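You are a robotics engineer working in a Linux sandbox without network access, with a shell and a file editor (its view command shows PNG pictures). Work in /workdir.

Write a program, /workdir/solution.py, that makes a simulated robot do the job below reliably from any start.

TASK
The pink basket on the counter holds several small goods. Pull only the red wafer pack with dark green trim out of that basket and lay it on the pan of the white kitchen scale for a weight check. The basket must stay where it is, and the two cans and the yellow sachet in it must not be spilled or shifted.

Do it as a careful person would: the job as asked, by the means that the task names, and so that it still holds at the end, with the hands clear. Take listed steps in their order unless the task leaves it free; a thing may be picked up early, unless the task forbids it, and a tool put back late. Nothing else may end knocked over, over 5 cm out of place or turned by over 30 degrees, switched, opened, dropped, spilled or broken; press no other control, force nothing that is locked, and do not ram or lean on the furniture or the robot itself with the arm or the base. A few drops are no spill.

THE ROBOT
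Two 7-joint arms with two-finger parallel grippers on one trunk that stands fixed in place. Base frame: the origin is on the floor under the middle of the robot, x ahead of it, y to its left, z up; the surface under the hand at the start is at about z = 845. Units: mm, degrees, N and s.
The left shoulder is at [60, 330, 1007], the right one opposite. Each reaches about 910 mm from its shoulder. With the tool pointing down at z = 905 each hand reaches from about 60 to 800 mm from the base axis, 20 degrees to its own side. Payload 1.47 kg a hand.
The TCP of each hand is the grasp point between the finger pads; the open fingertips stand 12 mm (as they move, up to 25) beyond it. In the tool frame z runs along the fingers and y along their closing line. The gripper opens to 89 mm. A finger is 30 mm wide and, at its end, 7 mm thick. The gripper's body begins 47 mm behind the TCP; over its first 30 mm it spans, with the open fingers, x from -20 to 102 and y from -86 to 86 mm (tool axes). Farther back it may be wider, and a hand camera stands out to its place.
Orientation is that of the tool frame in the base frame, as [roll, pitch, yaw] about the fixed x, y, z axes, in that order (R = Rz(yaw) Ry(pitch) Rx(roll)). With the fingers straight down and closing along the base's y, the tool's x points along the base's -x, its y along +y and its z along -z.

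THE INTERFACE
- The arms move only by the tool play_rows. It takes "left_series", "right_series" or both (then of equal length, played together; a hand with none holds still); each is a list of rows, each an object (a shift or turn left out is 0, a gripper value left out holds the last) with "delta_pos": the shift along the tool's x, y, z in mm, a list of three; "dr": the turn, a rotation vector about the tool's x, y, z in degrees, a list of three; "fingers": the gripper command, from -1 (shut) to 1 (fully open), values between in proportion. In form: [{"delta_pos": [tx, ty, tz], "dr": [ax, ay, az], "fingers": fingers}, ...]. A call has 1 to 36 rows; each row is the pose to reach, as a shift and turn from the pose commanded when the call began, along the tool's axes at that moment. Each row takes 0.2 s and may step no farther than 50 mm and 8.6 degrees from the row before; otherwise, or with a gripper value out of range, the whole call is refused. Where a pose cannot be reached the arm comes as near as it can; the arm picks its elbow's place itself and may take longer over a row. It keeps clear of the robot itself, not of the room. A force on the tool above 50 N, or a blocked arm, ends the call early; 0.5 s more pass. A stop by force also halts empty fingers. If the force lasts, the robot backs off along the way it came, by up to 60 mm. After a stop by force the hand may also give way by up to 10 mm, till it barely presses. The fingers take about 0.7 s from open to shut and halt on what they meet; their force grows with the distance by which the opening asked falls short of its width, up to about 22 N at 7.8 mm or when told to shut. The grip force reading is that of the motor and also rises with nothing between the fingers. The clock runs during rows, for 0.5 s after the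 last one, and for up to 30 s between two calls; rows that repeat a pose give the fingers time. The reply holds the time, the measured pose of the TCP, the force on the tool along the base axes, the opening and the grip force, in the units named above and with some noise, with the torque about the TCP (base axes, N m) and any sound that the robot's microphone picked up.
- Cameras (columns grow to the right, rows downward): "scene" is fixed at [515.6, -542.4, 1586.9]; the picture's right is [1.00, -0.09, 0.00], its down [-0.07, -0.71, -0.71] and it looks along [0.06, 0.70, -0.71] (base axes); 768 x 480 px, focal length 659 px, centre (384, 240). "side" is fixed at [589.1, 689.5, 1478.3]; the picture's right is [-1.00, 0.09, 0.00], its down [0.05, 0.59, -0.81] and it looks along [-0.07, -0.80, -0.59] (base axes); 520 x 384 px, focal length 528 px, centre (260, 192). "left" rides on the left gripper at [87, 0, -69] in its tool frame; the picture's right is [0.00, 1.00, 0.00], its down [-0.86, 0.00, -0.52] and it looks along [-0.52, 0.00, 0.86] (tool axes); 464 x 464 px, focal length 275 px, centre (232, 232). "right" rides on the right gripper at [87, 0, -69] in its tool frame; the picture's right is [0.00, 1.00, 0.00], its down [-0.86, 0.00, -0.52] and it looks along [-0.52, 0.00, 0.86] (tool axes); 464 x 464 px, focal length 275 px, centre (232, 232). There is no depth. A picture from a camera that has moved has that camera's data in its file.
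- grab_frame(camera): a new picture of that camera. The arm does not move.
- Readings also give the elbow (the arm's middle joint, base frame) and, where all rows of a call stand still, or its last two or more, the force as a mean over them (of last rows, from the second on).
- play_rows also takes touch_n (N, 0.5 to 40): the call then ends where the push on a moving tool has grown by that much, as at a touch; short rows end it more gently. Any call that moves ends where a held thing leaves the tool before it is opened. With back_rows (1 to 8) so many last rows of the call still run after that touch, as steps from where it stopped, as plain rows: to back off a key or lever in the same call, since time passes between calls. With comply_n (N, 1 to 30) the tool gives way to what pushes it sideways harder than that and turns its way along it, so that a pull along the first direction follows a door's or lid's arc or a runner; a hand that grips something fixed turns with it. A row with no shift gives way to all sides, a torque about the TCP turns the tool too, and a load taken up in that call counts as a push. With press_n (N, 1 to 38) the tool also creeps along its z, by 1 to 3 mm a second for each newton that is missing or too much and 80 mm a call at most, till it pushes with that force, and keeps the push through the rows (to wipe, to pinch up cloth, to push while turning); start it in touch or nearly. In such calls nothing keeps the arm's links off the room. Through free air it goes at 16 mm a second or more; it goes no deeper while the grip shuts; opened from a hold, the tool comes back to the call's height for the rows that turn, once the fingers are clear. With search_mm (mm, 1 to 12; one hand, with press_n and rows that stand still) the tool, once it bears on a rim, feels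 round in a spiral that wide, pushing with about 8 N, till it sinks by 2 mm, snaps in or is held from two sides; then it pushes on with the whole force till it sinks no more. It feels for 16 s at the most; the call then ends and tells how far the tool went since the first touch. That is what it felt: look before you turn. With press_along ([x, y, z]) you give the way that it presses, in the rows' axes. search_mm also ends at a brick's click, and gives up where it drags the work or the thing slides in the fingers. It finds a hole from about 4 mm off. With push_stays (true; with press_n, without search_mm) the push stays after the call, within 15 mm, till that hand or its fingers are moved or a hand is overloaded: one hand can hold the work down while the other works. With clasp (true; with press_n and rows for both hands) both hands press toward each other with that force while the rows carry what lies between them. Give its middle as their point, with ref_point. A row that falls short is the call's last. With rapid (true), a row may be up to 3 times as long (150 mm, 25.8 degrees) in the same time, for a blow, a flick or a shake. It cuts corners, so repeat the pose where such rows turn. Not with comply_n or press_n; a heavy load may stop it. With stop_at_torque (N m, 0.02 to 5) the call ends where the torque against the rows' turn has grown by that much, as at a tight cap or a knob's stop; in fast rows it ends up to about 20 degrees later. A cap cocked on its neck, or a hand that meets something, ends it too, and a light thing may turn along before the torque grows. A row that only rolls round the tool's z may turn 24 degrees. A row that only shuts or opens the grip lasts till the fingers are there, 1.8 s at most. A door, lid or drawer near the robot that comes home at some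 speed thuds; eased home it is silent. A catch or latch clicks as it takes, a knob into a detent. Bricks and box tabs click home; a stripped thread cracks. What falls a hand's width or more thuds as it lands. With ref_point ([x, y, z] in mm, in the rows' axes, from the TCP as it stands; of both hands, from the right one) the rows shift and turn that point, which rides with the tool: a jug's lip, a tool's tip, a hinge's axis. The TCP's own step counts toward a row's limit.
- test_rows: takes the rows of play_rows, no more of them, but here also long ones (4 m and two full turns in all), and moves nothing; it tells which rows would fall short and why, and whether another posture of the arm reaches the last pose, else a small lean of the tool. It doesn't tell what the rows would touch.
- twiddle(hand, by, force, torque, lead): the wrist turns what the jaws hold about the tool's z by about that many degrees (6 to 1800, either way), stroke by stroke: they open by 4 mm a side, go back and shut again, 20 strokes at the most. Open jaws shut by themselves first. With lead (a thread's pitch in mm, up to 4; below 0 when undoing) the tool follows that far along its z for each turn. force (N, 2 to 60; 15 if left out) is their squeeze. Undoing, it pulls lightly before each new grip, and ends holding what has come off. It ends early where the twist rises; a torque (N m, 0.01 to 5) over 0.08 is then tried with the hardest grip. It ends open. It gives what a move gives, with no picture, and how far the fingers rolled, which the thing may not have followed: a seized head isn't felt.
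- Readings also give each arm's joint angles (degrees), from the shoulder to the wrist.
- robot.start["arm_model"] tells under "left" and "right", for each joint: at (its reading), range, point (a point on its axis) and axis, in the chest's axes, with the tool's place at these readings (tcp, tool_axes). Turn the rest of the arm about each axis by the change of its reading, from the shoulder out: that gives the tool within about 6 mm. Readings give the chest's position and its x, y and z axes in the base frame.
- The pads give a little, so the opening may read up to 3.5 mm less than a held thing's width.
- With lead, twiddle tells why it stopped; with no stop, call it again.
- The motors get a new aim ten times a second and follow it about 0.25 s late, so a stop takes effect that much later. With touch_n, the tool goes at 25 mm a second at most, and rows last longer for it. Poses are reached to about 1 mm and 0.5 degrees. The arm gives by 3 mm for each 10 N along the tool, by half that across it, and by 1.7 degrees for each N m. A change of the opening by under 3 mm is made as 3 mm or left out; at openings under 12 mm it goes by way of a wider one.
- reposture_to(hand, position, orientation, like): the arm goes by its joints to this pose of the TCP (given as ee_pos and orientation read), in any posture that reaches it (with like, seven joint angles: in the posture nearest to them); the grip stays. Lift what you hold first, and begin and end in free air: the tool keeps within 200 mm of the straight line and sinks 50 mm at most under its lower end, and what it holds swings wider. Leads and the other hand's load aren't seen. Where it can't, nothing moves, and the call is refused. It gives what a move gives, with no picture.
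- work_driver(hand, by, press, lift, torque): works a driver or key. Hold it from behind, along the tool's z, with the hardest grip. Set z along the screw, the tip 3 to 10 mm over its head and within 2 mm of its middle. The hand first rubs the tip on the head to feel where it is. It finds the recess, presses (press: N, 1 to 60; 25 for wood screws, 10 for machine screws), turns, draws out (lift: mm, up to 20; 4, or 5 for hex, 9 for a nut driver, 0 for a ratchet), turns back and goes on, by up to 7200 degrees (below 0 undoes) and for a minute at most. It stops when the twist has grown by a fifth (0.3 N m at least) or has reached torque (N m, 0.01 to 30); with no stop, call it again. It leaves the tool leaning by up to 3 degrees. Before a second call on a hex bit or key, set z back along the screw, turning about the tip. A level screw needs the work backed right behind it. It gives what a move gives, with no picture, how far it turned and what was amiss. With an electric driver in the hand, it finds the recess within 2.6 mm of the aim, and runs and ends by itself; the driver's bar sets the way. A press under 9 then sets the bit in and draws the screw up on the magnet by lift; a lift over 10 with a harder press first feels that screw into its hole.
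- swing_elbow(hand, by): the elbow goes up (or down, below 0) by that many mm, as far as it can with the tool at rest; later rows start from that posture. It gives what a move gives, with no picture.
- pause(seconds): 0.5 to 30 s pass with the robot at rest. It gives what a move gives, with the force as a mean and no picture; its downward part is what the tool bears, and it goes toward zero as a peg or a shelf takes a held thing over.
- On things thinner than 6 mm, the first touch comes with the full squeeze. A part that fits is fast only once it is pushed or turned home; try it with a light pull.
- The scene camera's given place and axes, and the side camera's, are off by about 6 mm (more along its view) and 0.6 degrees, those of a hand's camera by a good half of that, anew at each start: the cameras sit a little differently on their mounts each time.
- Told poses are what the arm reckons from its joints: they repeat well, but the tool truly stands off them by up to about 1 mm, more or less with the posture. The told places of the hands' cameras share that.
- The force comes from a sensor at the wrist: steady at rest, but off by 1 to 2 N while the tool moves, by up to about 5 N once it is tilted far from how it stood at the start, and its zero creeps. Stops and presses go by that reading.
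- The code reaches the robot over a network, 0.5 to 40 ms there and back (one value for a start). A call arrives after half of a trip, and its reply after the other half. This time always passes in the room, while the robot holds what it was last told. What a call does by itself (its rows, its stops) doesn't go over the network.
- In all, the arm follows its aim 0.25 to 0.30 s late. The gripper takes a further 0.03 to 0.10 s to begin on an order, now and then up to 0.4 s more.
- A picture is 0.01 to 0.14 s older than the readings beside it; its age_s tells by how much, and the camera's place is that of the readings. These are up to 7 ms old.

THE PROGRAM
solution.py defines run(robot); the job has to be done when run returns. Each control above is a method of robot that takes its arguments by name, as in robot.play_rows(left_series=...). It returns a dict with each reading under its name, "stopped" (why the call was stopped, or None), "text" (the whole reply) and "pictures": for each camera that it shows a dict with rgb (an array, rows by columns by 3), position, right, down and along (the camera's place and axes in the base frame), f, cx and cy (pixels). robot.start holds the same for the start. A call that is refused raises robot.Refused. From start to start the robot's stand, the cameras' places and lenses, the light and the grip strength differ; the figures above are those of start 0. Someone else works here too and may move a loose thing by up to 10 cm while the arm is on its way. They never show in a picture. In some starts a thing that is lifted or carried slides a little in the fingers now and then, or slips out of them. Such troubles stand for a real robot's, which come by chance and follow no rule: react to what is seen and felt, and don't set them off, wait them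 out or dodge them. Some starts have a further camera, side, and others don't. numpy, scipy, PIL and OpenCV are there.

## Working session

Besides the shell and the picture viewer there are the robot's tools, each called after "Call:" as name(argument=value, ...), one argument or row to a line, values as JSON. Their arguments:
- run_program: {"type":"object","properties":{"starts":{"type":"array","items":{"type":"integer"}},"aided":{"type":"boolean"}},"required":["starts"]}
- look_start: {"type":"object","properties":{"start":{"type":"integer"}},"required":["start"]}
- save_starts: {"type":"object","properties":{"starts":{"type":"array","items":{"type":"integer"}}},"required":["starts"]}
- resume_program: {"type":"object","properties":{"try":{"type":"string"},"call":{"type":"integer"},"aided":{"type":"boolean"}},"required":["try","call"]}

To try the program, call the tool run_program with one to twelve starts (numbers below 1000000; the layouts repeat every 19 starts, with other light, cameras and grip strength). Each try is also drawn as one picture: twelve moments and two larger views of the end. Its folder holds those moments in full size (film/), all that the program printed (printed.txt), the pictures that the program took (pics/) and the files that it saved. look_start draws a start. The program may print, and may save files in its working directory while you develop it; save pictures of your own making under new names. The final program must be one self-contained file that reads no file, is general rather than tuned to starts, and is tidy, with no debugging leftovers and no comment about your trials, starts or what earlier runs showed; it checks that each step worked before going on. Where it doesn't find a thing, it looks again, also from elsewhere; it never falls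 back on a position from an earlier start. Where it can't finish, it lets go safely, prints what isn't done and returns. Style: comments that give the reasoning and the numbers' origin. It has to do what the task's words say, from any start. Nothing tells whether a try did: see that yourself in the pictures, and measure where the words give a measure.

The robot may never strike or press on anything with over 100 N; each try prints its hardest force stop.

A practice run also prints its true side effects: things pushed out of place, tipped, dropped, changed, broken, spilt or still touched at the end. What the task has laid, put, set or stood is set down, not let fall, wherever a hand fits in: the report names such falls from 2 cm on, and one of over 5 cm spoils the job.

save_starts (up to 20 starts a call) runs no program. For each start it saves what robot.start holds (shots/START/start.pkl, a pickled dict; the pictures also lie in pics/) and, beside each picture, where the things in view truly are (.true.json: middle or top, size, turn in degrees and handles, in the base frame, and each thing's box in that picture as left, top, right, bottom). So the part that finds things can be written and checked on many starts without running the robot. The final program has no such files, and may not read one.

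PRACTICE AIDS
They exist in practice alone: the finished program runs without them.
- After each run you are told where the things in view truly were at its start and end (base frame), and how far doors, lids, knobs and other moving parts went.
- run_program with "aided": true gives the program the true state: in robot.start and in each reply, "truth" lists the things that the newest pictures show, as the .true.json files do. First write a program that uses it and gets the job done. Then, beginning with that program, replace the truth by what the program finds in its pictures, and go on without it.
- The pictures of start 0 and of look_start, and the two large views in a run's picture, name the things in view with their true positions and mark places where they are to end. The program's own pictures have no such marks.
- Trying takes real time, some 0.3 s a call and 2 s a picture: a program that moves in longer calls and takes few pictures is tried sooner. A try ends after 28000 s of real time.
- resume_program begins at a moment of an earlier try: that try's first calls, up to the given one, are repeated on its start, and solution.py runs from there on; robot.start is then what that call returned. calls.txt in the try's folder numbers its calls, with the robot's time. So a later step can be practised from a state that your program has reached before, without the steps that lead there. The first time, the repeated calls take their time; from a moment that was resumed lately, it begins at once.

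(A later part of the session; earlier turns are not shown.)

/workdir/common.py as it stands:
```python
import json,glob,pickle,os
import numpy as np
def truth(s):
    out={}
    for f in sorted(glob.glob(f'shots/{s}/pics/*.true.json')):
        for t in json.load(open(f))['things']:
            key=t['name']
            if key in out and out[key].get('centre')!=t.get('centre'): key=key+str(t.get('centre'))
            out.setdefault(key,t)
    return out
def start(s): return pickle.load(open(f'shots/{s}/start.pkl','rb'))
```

View /tmp/m0.png

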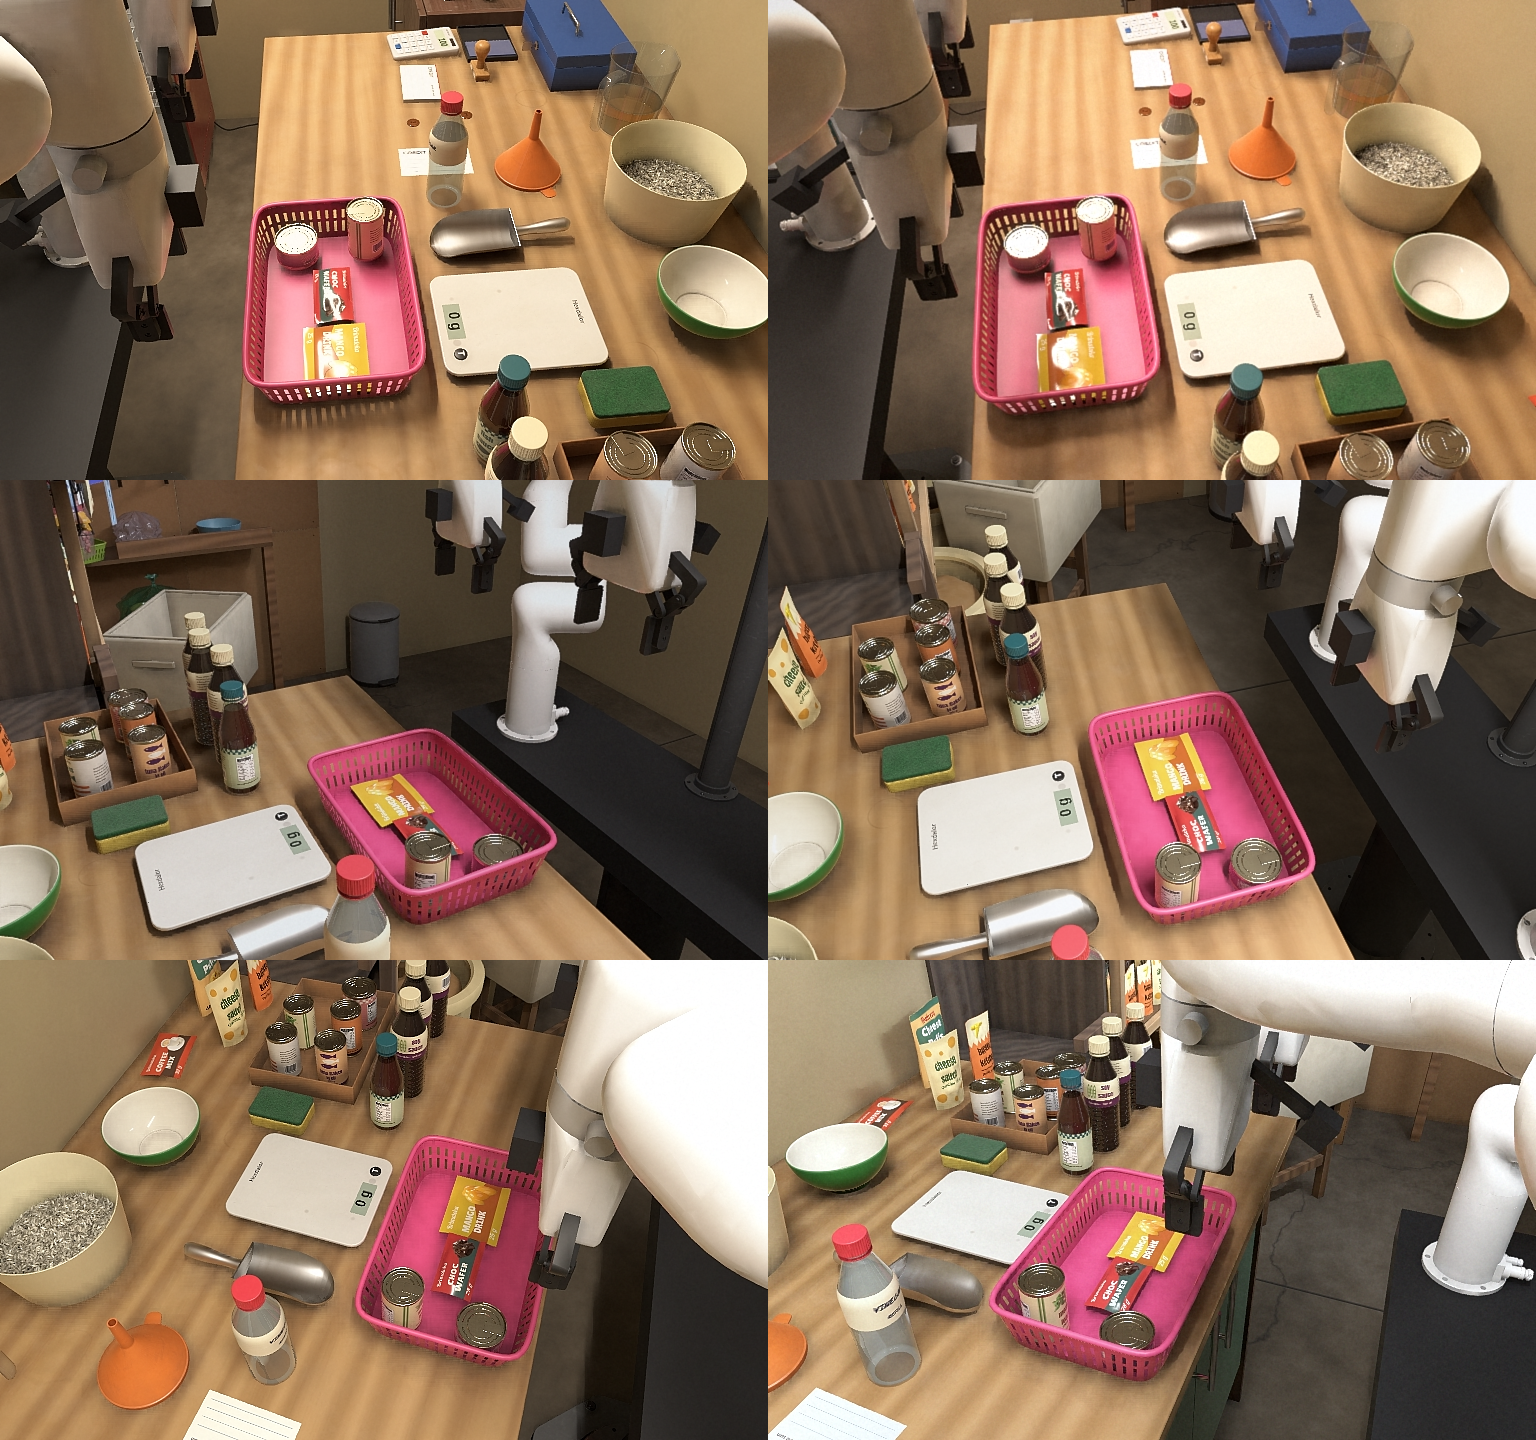

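View /tmp/m6.png

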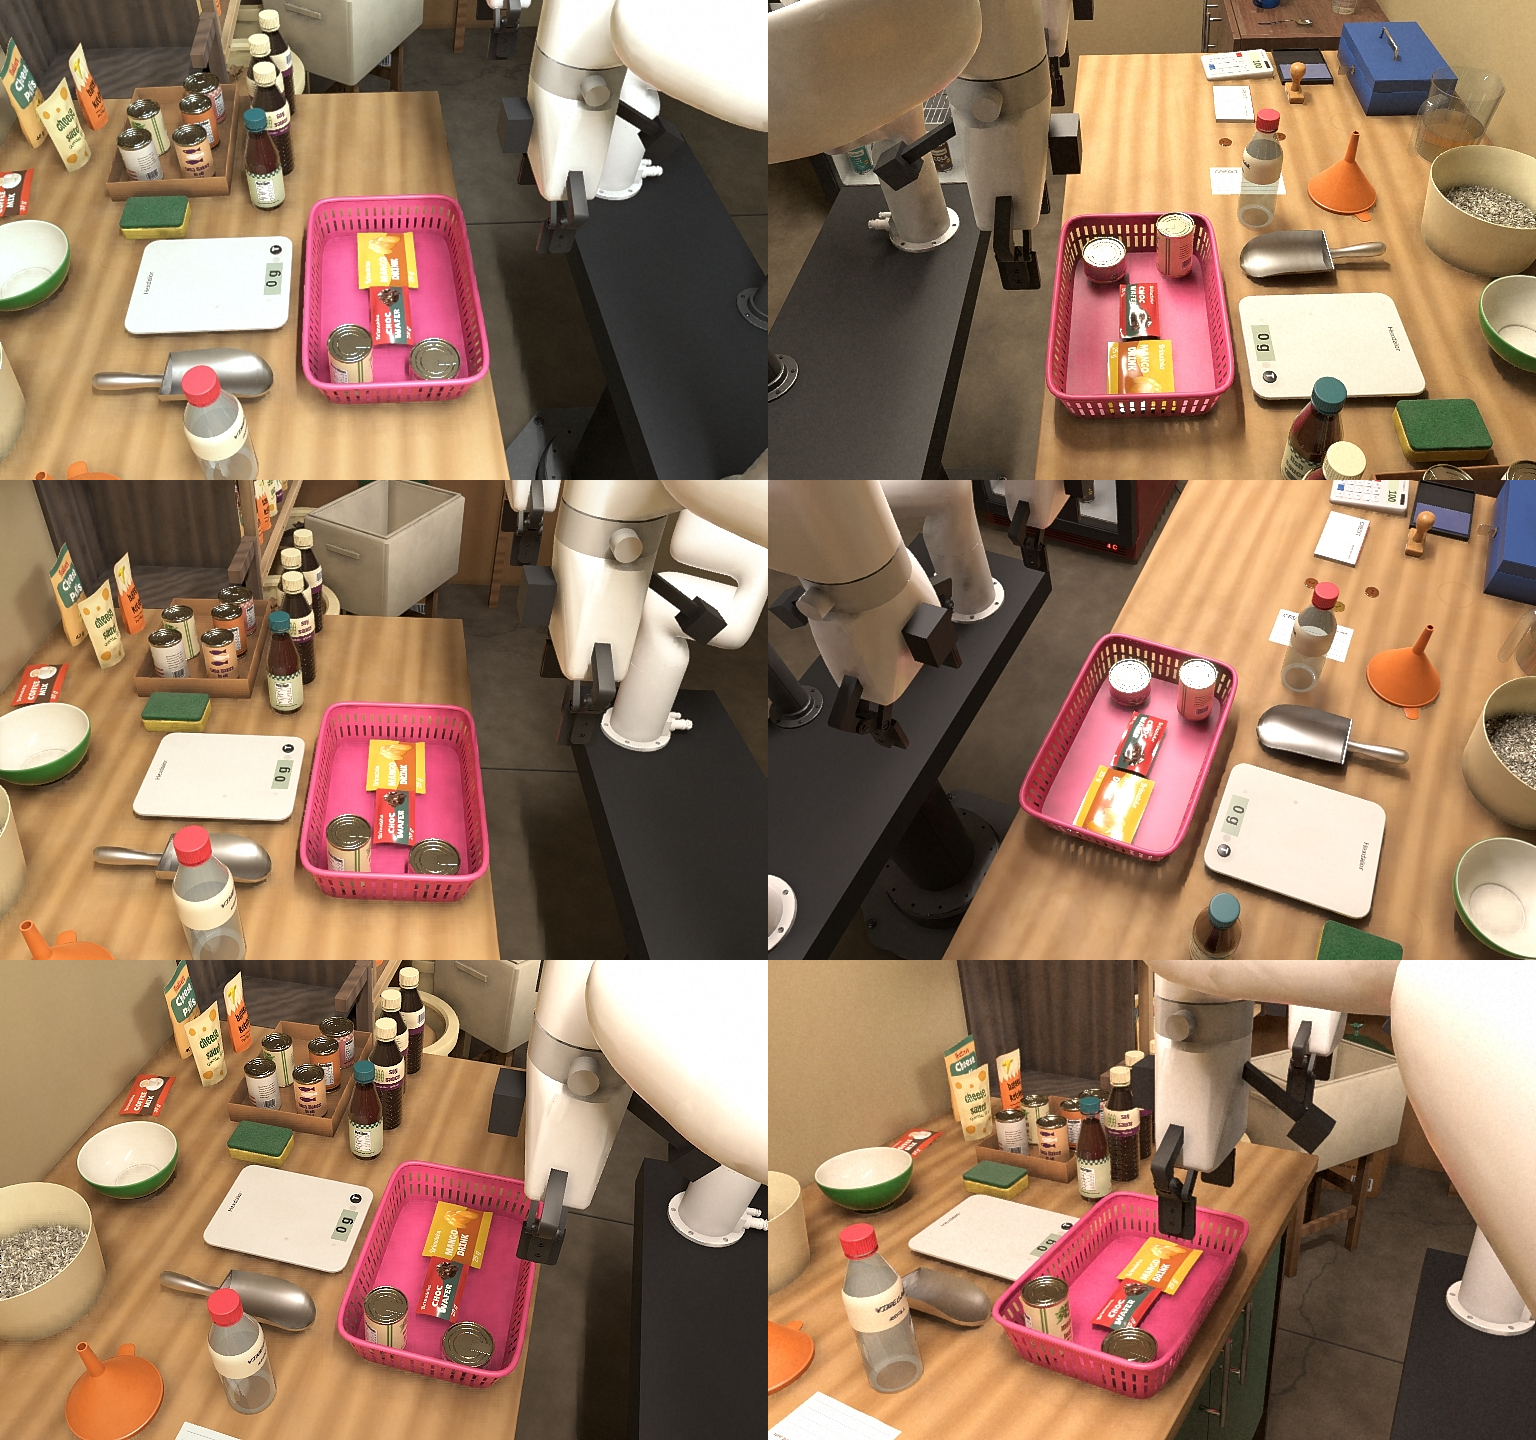

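View /tmp/m12.png

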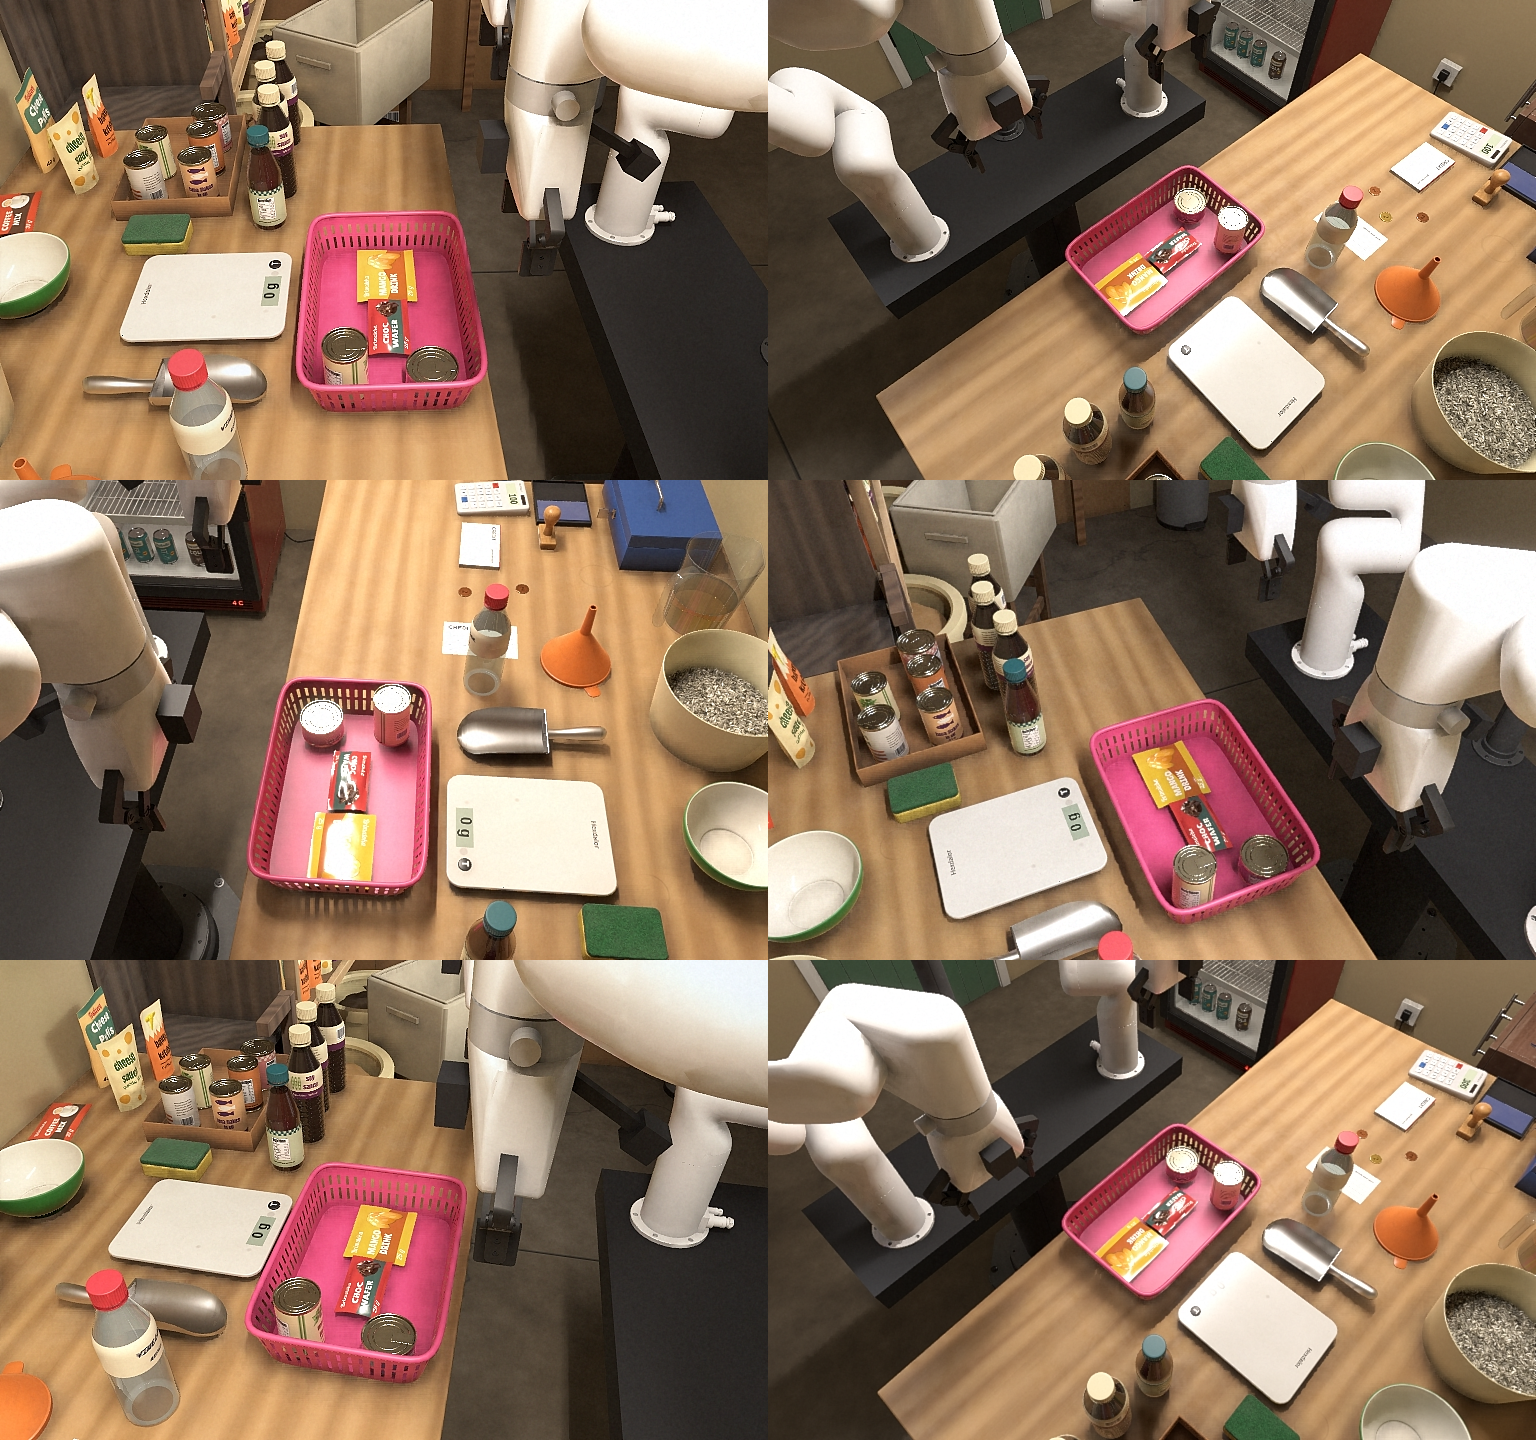

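```bash
cd /workdir; python3 -c "
from common import *
from PIL import Image
W=Image.new('RGB',(464*4,464*3))
for i,s in enumerate([0,1,2,3,4,5,7,9,11,13,15,17]):
    W.paste(Image.fromarray(start(s)['pictures']['left']['rgb']),(464*(i%4),464*(i//4)))
W.save('/tmp/l.png')
"
```

```text
(no output)
```

View /tmp/l.png

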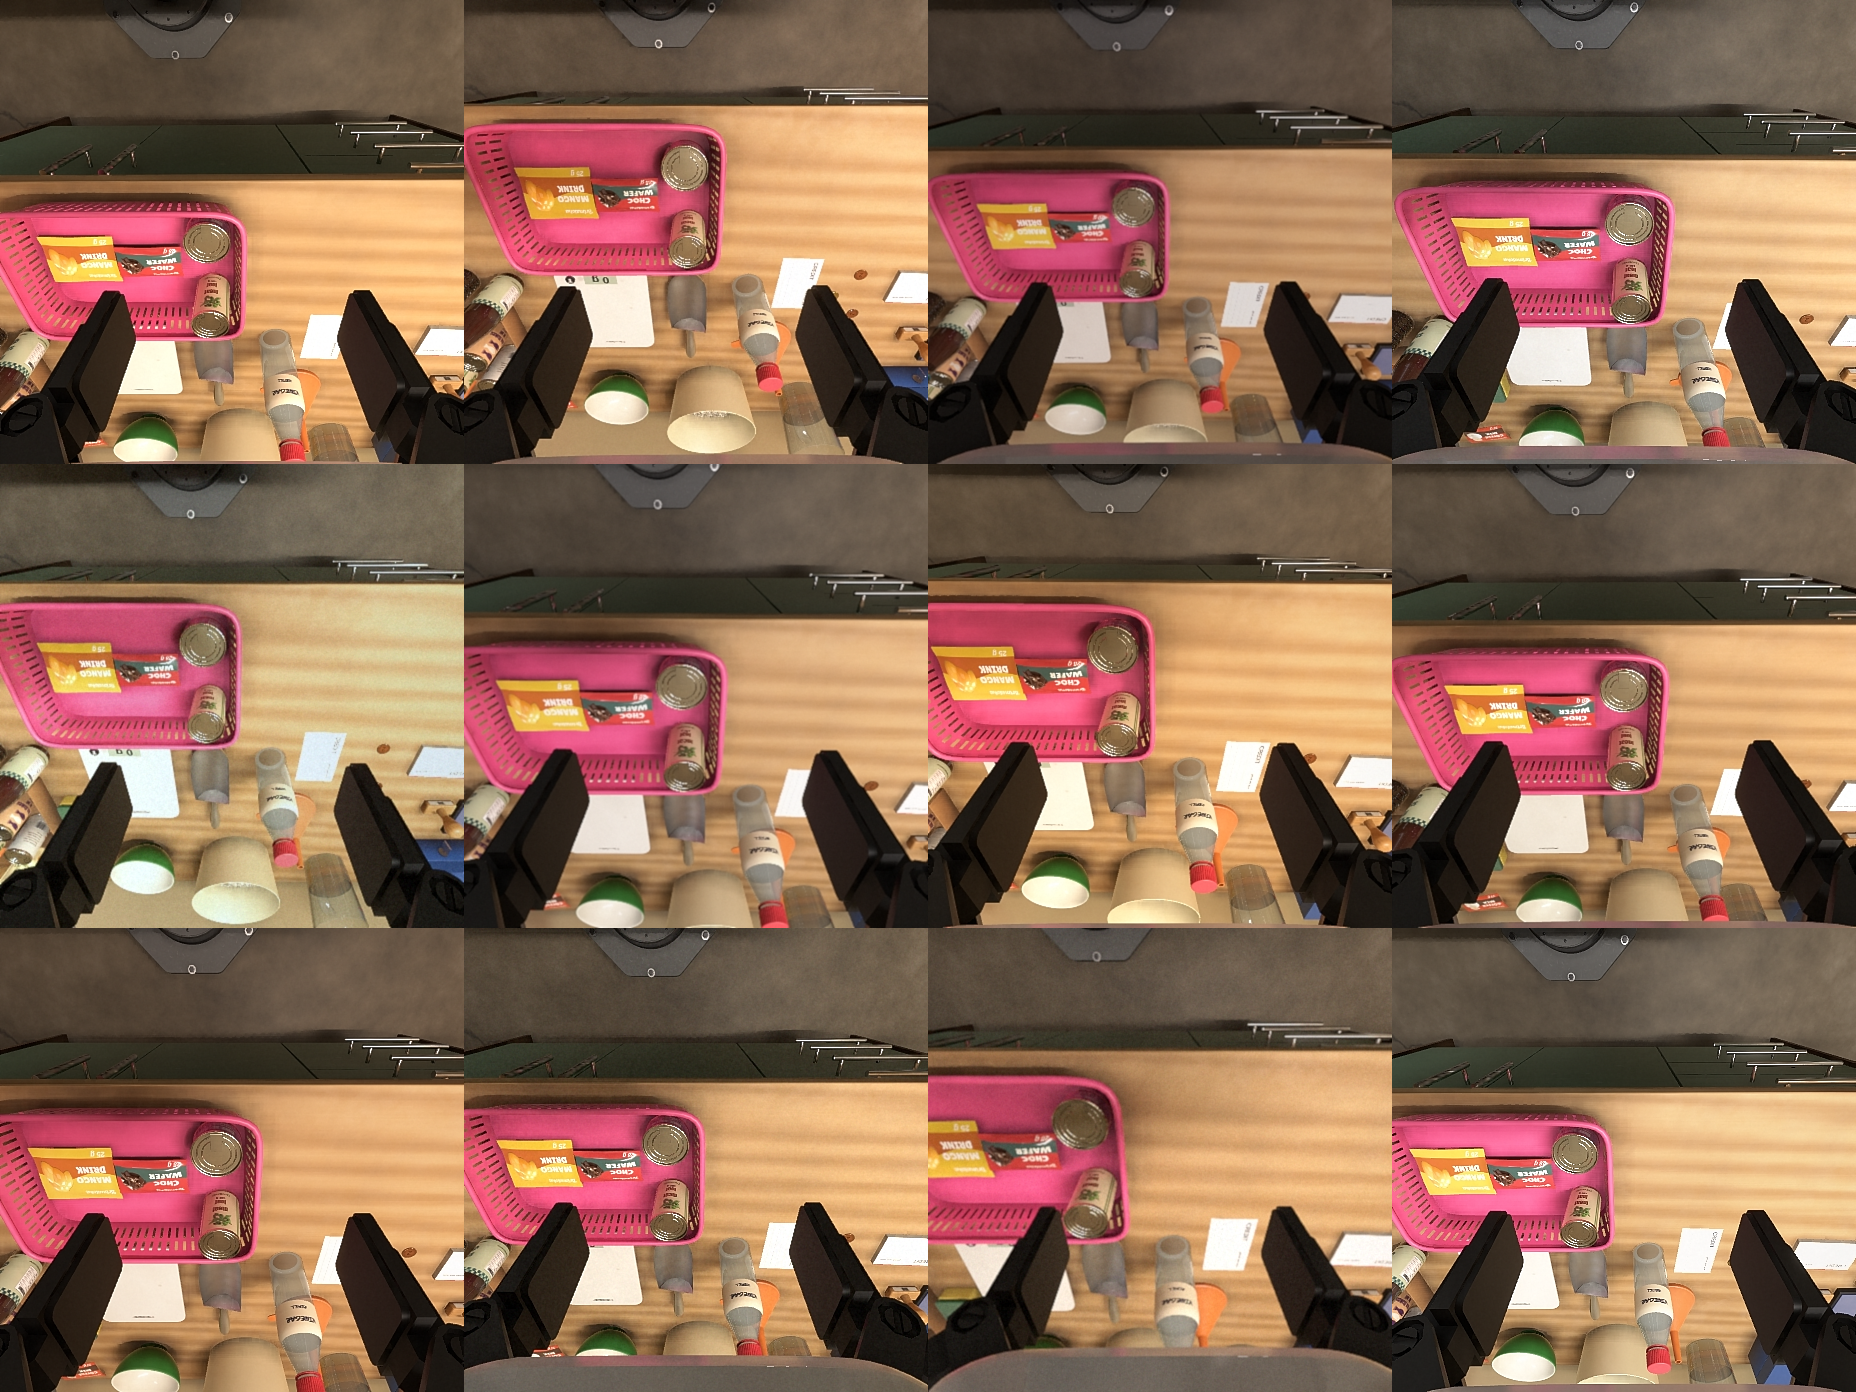

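```bash
cd /workdir; cat > solution.py <<'E'
import numpy as np, pickle
from scipy.spatial.transform import Rotation as Rot

def tool_axes(heading, lean):
    h, l = np.radians(heading), np.radians(lean)
    u = np.array([np.cos(h), np.sin(h), 0]); up = np.array([0, 0, 1.])
    z = np.sin(l)*u - np.cos(l)*up
    x = np.cos(l)*u + np.sin(l)*up
    return np.column_stack([x, np.cross(z, x), z])

class Arm:
    def __init__(s, robot, side):
        s.robot, s.side, s.r = robot, side, robot.start
    @property
    def pos(s): return np.array(s.r[s.side+'_ee_pos'])
    @property
    def R(s): return Rot.from_euler('xyz', s.r[s.side+'_orientation'], degrees=True).as_matrix()
    def rows(s, p, R, step=35, turn=7.5, width=None):
        d = s.R.T @ (np.array(p) - s.pos)
        w = Rot.from_matrix(s.R.T @ R).as_rotvec(degrees=True)
        n = int(max(1, np.ceil(np.linalg.norm(d)/step), np.ceil(np.linalg.norm(w)/turn)))
        rows = [dict(delta_pos=(d*k/n).tolist(), dr=(w*k/n).tolist()) for k in range(1, n+1)]
        if width is not None:
            for r in rows: r['fingers'] = width/44.5-1
        return rows
    def move(s, p, R, step=35, turn=7.5, width=None, tag='', **kw):
        s.r = s.robot.play_rows(**{s.side+'_series': s.rows(p, R, step, turn, width)}, **kw)
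        s.show(tag, p)
    def show(s, tag, p=None):
        r = s.r
        print(tag, 't', r['t'], 'want', None if p is None else np.round(p,1), 'pos', s.pos, r[s.side+'_orientation'], 'F', r[s.side+'_force'], 'w', r[s.side+'_width'], r[s.side+'_gripper_force'], 'j', r[s.side+'_joint angles'], 'elbow', r[s.side+'_elbow'], 'stop', r['stopped'], list(r['pictures']))

LOG=[]
def run(robot):
    T = {}
    def upd(r, tag=''):
        tr = r.get('truth')
        if isinstance(tr, dict): tr = tr['things']
        for t in tr or []:
            k = t['name']
            if k.startswith('soy'): continue
            if k in T and T[k].get('centre', T[k].get('top')) != t.get('centre', t.get('top')):
                print('   CHANGED', tag, k, t.get('centre', t.get('top')), t.get('yaw'), t.get('tilt'))
            T[k] = t
    def look(cam, tag):
        r = robot.grab_frame(camera=cam); upd(r, tag)
        LOG.append((tag, cam, r['pictures'][cam], dict(T), {k:v for k,v in r.items() if k not in('pictures','truth')}))
        pickle.dump(LOG, open('log.pkl','wb'))
    upd(robot.start)
    a = Arm(robot, 'right')
    L = 30
    c = np.array(T['wafer pack']['centre'])
    R = tool_axes(90, L)
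    a.move([c[0], c[1]-60, 1080], R, tag='look'); print(a.r['text']); upd(a.r)
    look('right', 'high')
    for z in (980, 930):
        c = np.array(T['wafer pack']['centre']); h = T['wafer pack']['yaw'] % 180
        R = tool_axes(h, L); u = np.array([np.cos(np.radians(h)), np.sin(np.radians(h)), 0])
        p = c - 3*u
        a.move([p[0], p[1], z], R, tag='hover', width=80); upd(a.r)
        look('right', 'hover%d' % z)
    a.move([p[0], p[1], 885], R, tag='down', step=15); upd(a.r)
    a.move([p[0], p[1], 865], R, tag='touch', step=2, touch_n=3); print(a.r['text']); upd(a.r)
    a.move([p[0], p[1], 877.5], R, tag='up'); upd(a.r)
    look('right', 'grasp')
    for w in (62, 56, 52, 48):
        a.move(a.pos, a.R, width=w, tag='close%d' % w); upd(a.r)
    look('right', 'gripped')
    a.move([p[0], p[1], 970], R, tag='lift', step=20); upd(a.r)
    look('right', 'lifted')
    g = np.array(T['kitchen scale pan']['top'])
    h = np.degrees(np.arctan2(g[1]+330, g[0]-60))
    R = tool_axes(h, L); u = np.array([np.cos(np.radians(h)), np.sin(np.radians(h)), 0])
    p = g - 3*u
    print(robot.test_rows(right_series=a.rows([p[0], p[1], 970], R))['text'])
    a.move([p[0], p[1], 970], R, tag='carry', step=25); upd(a.r)
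    look('right', 'carried'); look('scene', 'carried')
    a.move([p[0], p[1], 900], R, tag='lower', step=20); upd(a.r)
    a.move([p[0], p[1], 880], R, tag='touch', step=2, touch_n=2); print(a.r['text']); upd(a.r)
    look('right', 'set'); look('scene', 'set')
    a.move(a.pos, a.R, width=80, tag='open'); upd(a.r)
    a.move([p[0]-30*u[0], p[1]-30*u[1], 1000], R, tag='away', step=20); upd(a.r)
    look('right', 'away'); look('scene', 'away')
E
```

```text
(no output)
```

Call:
run_program(
  starts=[0],
  aided=true,
)

```text
start 0: the program ran to its end; ended at 27 s after 29 calls; force stops 0; side effects: none; picture: runs/002_start0/film.png
truly, at the start (base frame, mm): wafer pack middle [505.0, 68.0, 859.0], turned -90.0 degrees; kitchen scale pan top [773.0, 0.0, 863.0], turned -90.0 degrees; liver spread can middle [455.0, 160.0, 867.0], turned -90.0 degrees; mango drink sachet middle [505.0, -38.0, 853.0], turned -90.0 degrees; meat loaf can middle [560.0, 163.0, 891.0], turned -90.0 degrees; pink basket middle [505.0, 50.0, 879.0], turned -90.0 degrees; fish sauce cap middle [690.0, -180.0, 1011.0], turned -50.0 degrees; soy sauce cap middle [680.0, -265.0, 1033.0], turned -160.0 degrees; refill bottle cap middle [700.0, 275.0, 1033.0], turned -90.0 degrees; fish sauce bottle middle [690.0, -180.0, 930.0], turned -50.0 degrees; soy sauce cap middle [695.0, -350.0, 1033.0], turned 70.0 degrees; soy sauce bottle middle [680.0, -265.0, 942.0], turned -160.0 degrees; empty refill bottle middle [700.0, 275.0, 942.0], turned -90.0 degrees; kitchen scale tare button middle [669.0, -55.0, 864.0], slid to -0.0 (shut 0.0, open 2.0); soy sauce cap middle [685.0, -430.0, 1033.0], turned 25.0 degrees; soy sauce bottle middle [695.0, -350.0, 942.0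], turned 70.0 degrees
truly, at the end (base frame, mm): wafer pack middle [506.0, 65.0, 858.0]; kitchen scale pan top [773.0, 0.0, 863.0], turned -90.0 degrees; liver spread can middle [455.0, 160.0, 867.0], turned -90.0 degrees; mango drink sachet middle [505.0, -38.0, 853.0], turned -90.0 degrees; meat loaf can middle [560.0, 163.0, 891.0], turned -90.0 degrees; pink basket middle [505.0, 50.0, 879.0], turned -90.0 degrees; kitchen scale middle [755.0, 0.0, 854.0], turned -90.0 degrees; kitchen scale tare button middle [669.0, -55.0, 864.0], slid to -0.0 (shut 0.0, open 2.0); fish sauce cap middle [690.0, -180.0, 1011.0], turned -50.0 degrees; fish sauce bottle middle [690.0, -180.0, 930.0], turned -50.0 degrees; sponge middle [860.0, -135.0, 861.0], turned 0.0 degrees; rice scoop middle [770.0, 160.0, 866.0], turned 2.0 degrees; soy sauce cap middle [680.0, -265.0, 1033.0], turned -160.0 degrees; tuna can middle [810.0, -245.0, 893.0], turned -165.0 degrees; soy sauce bottle middle [680.0, -265.0, 942.0], turned -160.0 degrees; refill bottle cap middle [700.0, 275.0, 1033.0], turned -90.0 degrees
truly, parts that move: kitchen scale tare button slides from 0 (shut) to 2 (open) mm: -0 at the start, -0 to -0 on the way, -0 at the end; left counter cupboard door turns from 0 (shut) to 108 (open) degrees: 0 at the start, 0 to 0 on the way, 0 at the end
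, 90.2] F [0.0, 0.1, -0.4] w 47.2 0.4 j [51.0, 21.4, -16.8, 111.3, 49.9, 40.6, -90.8] elbow [169.0, -219.9, 1262.0] stop None []
lift t 16.6 want [505.  65. 970.] pos [505.2  64.9 969.9] [-179.7, -30.0, 89.4] F [0.3, 0.3, -0.1] w 46.8 0.0 j [51.7, 13.6, -18.8, 107.0, 39.6, 49.2, -79.1] elbow [145.9, -248.1, 1280.1] stop None []
   CHANGED  wafer pack [506.0, 65.0, 858.0] None None
every row is in reach
carry t 19.7 want [770.3  -1.3 970. ] pos [7.707e+02 1.000e-01 9.698e+02] [-179.9, -30.0, 25.0] F [0.3, -0.2, 0.2] w 46.8 0.0 j [44.3, 50.1, -34.8, 61.0, 34.8, 47.0, -15.6] elbow [261.9, -174.9, 1161.9] stop None []
lower t 21.3 want [770.3  -1.3 900. ] pos [770.3  -0.9 899.9] [-179.9, -30.0, 25.1] F [0.6, 0.0, -0.4] w 46.8 0.0 j [45.4, 53.6, -33.6, 66.8, 39.4, 38.8, -19.7] elbow [265.0, -164.0, 1145.8] stop None []
touch t 23.4 want [770.3  -1.3 880. ] pos [770.5  -1.  890. ] [-179.9, -30.0, 24.6] F [-0.1, 0.0, 0.5] w 46.8 0.0 j [45.4, 54.3, -33.3, 67.2, 39.5, 37.5, -19.3] elbow [266.0, -162.8, 1143.0] stop stopped in row 8 (right hand): the force on the tool changed by as much as was asked; the commanded pose now lies on the row's line, as far along as the tool got []
t: 23.4
left_ee_pos: [338.3, 197.1, 1124.9]
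left_orientation: [180.0, 0.0, 180.0]
left_force: [0.0, 0.0, 0.2]
left_ft_torque: [0.0, -0.01, -0.01]
left_width: 88.9
left_gripper_force: 0.1
left_joint angles: [63.6, -36.1, -24.7, 119.3, -14.3, 94.1, -137.8]
left_elbow: [20.0, 459.9, 1272.0]
right_ee_pos: [770.5, -1.0, 890.0]
right_orientation: [-179.9, -30.0, 24.6]
right_force: [-0.1, 0.0, 0.5]
right_ft_torque: [0.01, 0.01, -0.01]
right_width: 46.8
right_gripper_force: 0.0
right_joint angles: [45.4, 54.3, -33.3, 67.2, 39.5, 37.5, -19.3]
right_elbow: [266.0, -162.8, 1143.0]
right joints allow a turn about the tool's z of: [200.0, -190.0]
chest position: [0.0, -0.1, 1007.1]
chest axes: [[1.0, 0.0, 0.0], [0.0, 1.0, 0.0], [0.0, 0.0, 1.0]]
stopped in row 8 (right hand): the force on the tool changed by as much as was asked; the commanded pose now lies on the row's line, as far along as the tool got
open t 24.8 want [770.5  -1.  890. ] pos [770.5  -1.  890. ] [-179.9, -30.0, 24.5] F [0.1, -0.2, 0.0] w 80.0 0.0 j [45.4, 54.3, -33.3, 67.2, 39.5, 37.5, -19.3] elbow [266.0, -162.8, 1143.0] stop None []
away t 26.6 want [ 743.1  -13.9 1000. ] pos [742.5 -13.8 999.8] [-180.0, -30.1, 25.0] F [0.3, 0.0, -0.5] w 80.0 0.0 j [49.3, 41.2, -37.3, 72.0, 33.1, 45.3, -16.9] elbow [229.9, -180.0, 1200.1] stop None []
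```

```bash
cd /workdir; ls runs/002_start0 runs/002_start0/*/; grep -v -E '^(left|right|chest)' runs/002_start0/printed.txt | cut -c1-300
```

```text
runs/002_start0:
calls.txt
film
film.png
log.pkl
pics
printed.txt
solution.py

runs/002_start0/film/:
00_0s.png
01_6s.png
02_6s.png
03_12s.png
04_17s.png
05_17s.png
06_20s.png
07_20s.png
08_24s.png
09_27s.png
10_27s.png
11_27s.png

runs/002_start0/pics/:
000_left.json
000_left.png
000_right.json
000_right.png
000_scene.json
000_scene.png
000_side.json
000_side.png
002_right.json
002_right.png
004_right.json
004_right.png
007_right.json
007_right.png
011_right.json
011_right.png
017_right.json
017_right.png
019_right.json
019_right.png
023_right.json
023_right.png
024_scene.json
024_scene.png
027_right.json
027_right.png
028_scene.json
028_scene.png
031_right.json
031_right.png
032_scene.json
032_scene.png
look t 3.4 want [ 505.    8. 1080.] pos [ 505.     7.5 1080. ] [-179.8, -29.7, 90.0] F [-0.1, 0.1, 0.4] w 88.9 0.0 j [49.7, 3.9, -22.9, 101.1, 31.1, 64.5, -74.0] elbow [119.9, -290.9, 1296.1] stop None []
t: 3.4
hover t 4.8 want [505.  65. 980.] pos [505.7  65.7 981. ] [-179.9, -30.3, 90.0] F [0.2, 0.0, 0.0] w 80.0 0.1 j [50.9, 13.1, -18.1, 106.0, 38.7, 50.4, -78.5] elbow [144.9, -251.0, 1281.1] stop None []
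hover t 5.8 want [505.  65. 930.] pos [504.7  65.3 930.3] [179.7, -30.1, 90.2] F [-0.1, 0.3, 0.4] w 80.0 0.1 j [53.3, 16.6, -20.0, 109.6, 44.4, 45.1, -84.7] elbow [153.0, -236.1, 1274.2] stop None []
down t 7.3 want [505.  65. 885.] pos [505.2  64.2 883.7] [179.8, -30.0, 90.2] F [0.1, 0.4, 0.2] w 80.0 0.0 j [51.6, 20.7, -17.5, 111.4, 49.5, 40.9, -90.3] elbow [166.0, -222.0, 1263.2] stop None []
touch t 9.9 want [505.  65. 865.] pos [504.8  65.8 869.7] [-180.0, -29.9, 89.7] F [-0.5, -0.2, 0.8] w 80.0 0.9 j [51.1, 22.2, -16.5, 111.5, 51.0, 39.5, -91.3] elbow [169.9, -216.9, 1259.2] stop stopped in row 10 (right hand): the force on the tool changed by as much as was asked; the commanded pose 
t: 9.9
stopped in row 10 (right hand): the force on the tool changed by as much as was asked; the commanded pose now lies on the row's line, as far along as the tool got
up t 10.7 want [505.   65.  877.5] pos [505.   64.7 877.2] [-180.0, -29.9, 90.2] F [0.4, 0.5, -0.7] w 80.0 0.0 j [51.0, 21.4, -16.8, 111.3, 49.9, 40.5, -90.9] elbow [168.0, -220.2, 1262.0] stop None []
close62 t 11.7 want [505.   64.7 877.2] pos [505.3  64.5 877.3] [-180.0, -29.9, 90.2] F [0.1, 0.1, -0.3] w 62.0 0.1 j [51.0, 21.4, -16.8, 111.3, 49.9, 40.5, -90.8] elbow [169.0, -219.9, 1262.0] stop None []
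close56 t 12.7 want [505.3  64.5 877.3] pos [505.3  64.5 877.3] [-180.0, -29.9, 90.2] F [0.0, 0.1, -0.5] w 56.2 0.0 j [51.0, 21.4, -16.8, 111.3, 49.9, 40.5, -90.8] elbow [169.0, -219.9, 1262.0] stop None []
   CHANGED  wafer pack [506.0, 68.0, 858.0] None None
close52 t 14.0 want [505.3  64.5 877.3] pos [505.3  64.5 877.4] [-180.0, -29.9, 90.2] F [0.0, 0.2, -0.3] w 51.9 0.2 j [51.0, 21.4, -16.8, 111.3, 49.9, 40.5, -90.8] elbow [169.0, -219.9, 1262.0] stop None []
   CHANGED  wafer pack [506.0, 68.0, 857.0] None None
close48 t 15.0 want [505.3  64.5 877.4] pos [505.2  64.5 877.4] [-180.0, -29.9, 90.2] F [0.0, 0.1, -0.4] w 47.2 0.4 j [51.0, 21.4, -16.8, 111.3, 49.9, 40.6, -90.8] elbow [169.0, -219.9, 1262.0] stop None []
lift t 16.6 want [505.  65. 970.] pos [505.2  64.9 969.9] [-179.7, -30.0, 89.4] F [0.3, 0.3, -0.1] w 46.8 0.0 j [51.7, 13.6, -18.8, 107.0, 39.6, 49.2, -79.1] elbow [145.9, -248.1, 1280.1] stop None []
   CHANGED  wafer pack [506.0, 65.0, 858.0] None None
every row is in reach
carry t 19.7 want [770.3  -1.3 970. ] pos [7.707e+02 1.000e-01 9.698e+02] [-179.9, -30.0, 25.0] F [0.3, -0.2, 0.2] w 46.8 0.0 j [44.3, 50.1, -34.8, 61.0, 34.8, 47.0, -15.6] elbow [261.9, -174.9, 1161.9] stop None []
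lower t 21.3 want [770.3  -1.3 900. ] pos [770.3  -0.9 899.9] [-179.9, -30.0, 25.1] F [0.6, 0.0, -0.4] w 46.8 0.0 j [45.4, 53.6, -33.6, 66.8, 39.4, 38.8, -19.7] elbow [265.0, -164.0, 1145.8] stop None []
touch t 23.4 want [770.3  -1.3 880. ] pos [770.5  -1.  890. ] [-179.9, -30.0, 24.6] F [-0.1, 0.0, 0.5] w 46.8 0.0 j [45.4, 54.3, -33.3, 67.2, 39.5, 37.5, -19.3] elbow [266.0, -162.8, 1143.0] stop stopped in row 8 (right hand): the force on the tool changed by as much as was asked; the commanded pose
t: 23.4
stopped in row 8 (right hand): the force on the tool changed by as much as was asked; the commanded pose now lies on the row's line, as far along as the tool got
open t 24.8 want [770.5  -1.  890. ] pos [770.5  -1.  890. ] [-179.9, -30.0, 24.5] F [0.1, -0.2, 0.0] w 80.0 0.0 j [45.4, 54.3, -33.3, 67.2, 39.5, 37.5, -19.3] elbow [266.0, -162.8, 1143.0] stop None []
away t 26.6 want [ 743.1  -13.9 1000. ] pos [742.5 -13.8 999.8] [-180.0, -30.1, 25.0] F [0.3, 0.0, -0.5] w 80.0 0.0 j [49.3, 41.2, -37.3, 72.0, 33.1, 45.3, -16.9] elbow [229.9, -180.0, 1200.1] stop None []
```

View /workdir/runs/002_start0/film.png

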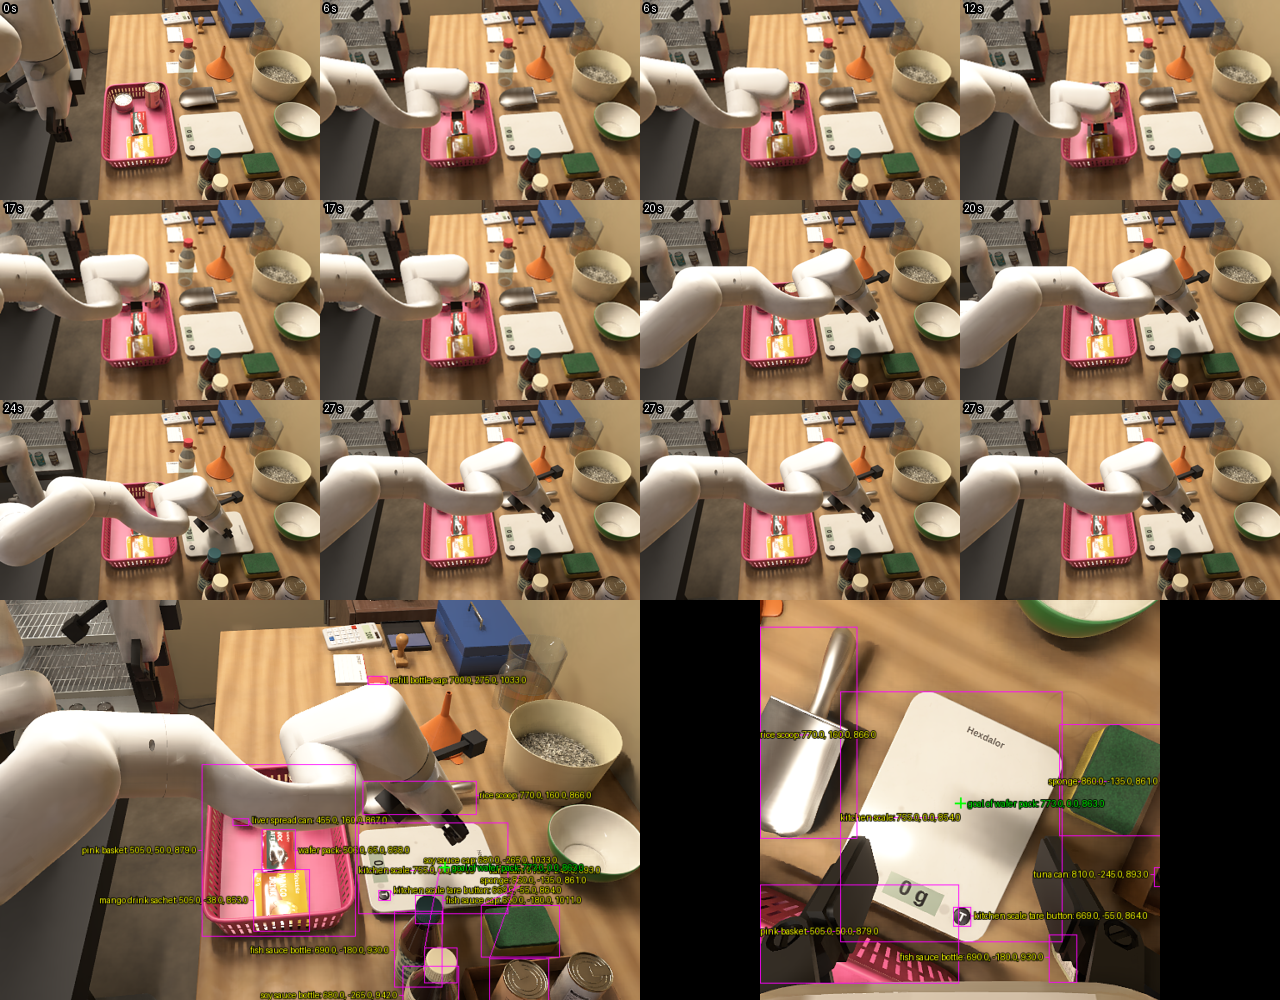

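```bash
cd /workdir; cat > mont.py <<'E'
import sys,pickle
from PIL import Image,ImageDraw
def mont(ims,out,cols=3,labels=None):
    w=max(i.width for i in ims);h=max(i.height for i in ims)
    rows=(len(ims)+cols-1)//cols
    W=Image.new('RGB',(w*cols,h*rows))
    for i,im in enumerate(ims):
        im=im.copy()
        if labels: ImageDraw.Draw(im).text((4,4),labels[i],fill=(0,255,255))
        W.paste(im,(w*(i%cols),h*(i//cols)))
    W.save(out)
if __name__=='__main__':
    out=sys.argv[1]; cols=int(sys.argv[2]); fs=sys.argv[3:]
    mont([Image.open(f).convert('RGB') for f in fs],out,cols,[f[-30:] for f in fs])
E
cd runs/002_start0/pics; python3 /workdir/mont.py /tmp/a.png 3 002_right.png 004_right.png 007_right.png 011_right.png 017_right.png 019_right.png; cd ..; python3 -c "
import pickle
L=pickle.load(open('log.pkl','rb'))
for l in L: print(l[0],l[1],l[3]['wafer pack'])
print(L[-1][3]['kitchen scale'])
print(L[0][2]|{'rgb':0})
"
```

```text
high right {'name': 'wafer pack', 'centre': [505.0, 68.0, 859.0], 'size': [100.0, 55.0, 20.0], 'yaw': -90.0, 'tilt': 0, 'foot_top_z': [849.0, 869.0]}
hover980 right {'name': 'wafer pack', 'centre': [505.0, 68.0, 859.0], 'size': [100.0, 55.0, 20.0], 'yaw': -90.0, 'tilt': 0, 'foot_top_z': [849.0, 869.0]}
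hover930 right {'name': 'wafer pack', 'centre': [505.0, 68.0, 859.0], 'size': [100.0, 55.0, 20.0], 'yaw': -90.0, 'tilt': 0, 'foot_top_z': [849.0, 869.0]}
grasp right {'name': 'wafer pack', 'centre': [505.0, 68.0, 859.0], 'size': [100.0, 55.0, 20.0], 'yaw': -90.0, 'tilt': 0, 'foot_top_z': [849.0, 869.0]}
gripped right {'name': 'wafer pack', 'centre': [506.0, 68.0, 857.0], 'corners': [[533.0, 18.0, 859.0], [533.0, 118.0, 858.0], [479.0, 118.0, 857.0], [478.0, 19.0, 856.0]], 'top_z': 867.0}
lifted right {'name': 'wafer pack', 'centre': [506.0, 65.0, 858.0], 'corners': [[531.0, 14.0, 858.0], [534.0, 114.0, 858.0], [480.0, 115.0, 857.0], [478.0, 16.0, 855.0]], 'top_z': 867.0}
carried right {'name': 'wafer pack', 'centre': [506.0, 65.0, 858.0], 'corners': [[532.0, 14.0, 858.0], [534.0, 114.0, 858.0], [480.0, 115.0, 857.0], [478.0, 16.0, 855.0]], 'top_z': 867.0}
carried scene {'name': 'wafer pack', 'centre': [506.0, 65.0, 858.0], 'corners': [[532.0, 14.0, 858.0], [534.0, 114.0, 858.0], [480.0, 115.0, 857.0], [478.0, 16.0, 855.0]], 'top_z': 867.0}
set right {'name': 'wafer pack', 'centre': [506.0, 65.0, 858.0], 'corners': [[532.0, 14.0, 858.0], [534.0, 114.0, 858.0], [480.0, 115.0, 857.0], [478.0, 16.0, 855.0]], 'top_z': 867.0}
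set scene {'name': 'wafer pack', 'centre': [506.0, 65.0, 858.0], 'corners': [[532.0, 14.0, 858.0], [534.0, 114.0, 858.0], [480.0, 115.0, 857.0], [478.0, 16.0, 855.0]], 'top_z': 867.0}
away right {'name': 'wafer pack', 'centre': [506.0, 65.0, 858.0], 'corners': [[532.0, 14.0, 858.0], [534.0, 114.0, 858.0], [480.0, 115.0, 857.0], [478.0, 16.0, 855.0]], 'top_z': 867.0}
away scene {'name': 'wafer pack', 'centre': [506.0, 65.0, 858.0], 'corners': [[532.0, 14.0, 858.0], [534.0, 114.0, 858.0], [480.0, 115.0, 857.0], [478.0, 16.0, 855.0]], 'top_z': 867.0}
{'name': 'kitchen scale', 'centre': [755.0, 0.0, 854.0], 'size': [170.0, 220.0, 18.0], 'yaw': -90.0, 'tilt': 0, 'foot_top_z': [845.0, 863.0]}
{'position': array([ 506. ,   47. , 1182.7]), 'right': array([ 1.0e+00,  3.0e-04, -4.7e-03]), 'down': array([ 5.000e-04, -9.997e-01,  2.610e-02]), 'along': array([-0.0046, -0.0261, -0.9997]), 'f': 274.7, 'cx': 232.0, 'cy': 232.0, 'age_s': 0.048, 'rgb': 0}
```

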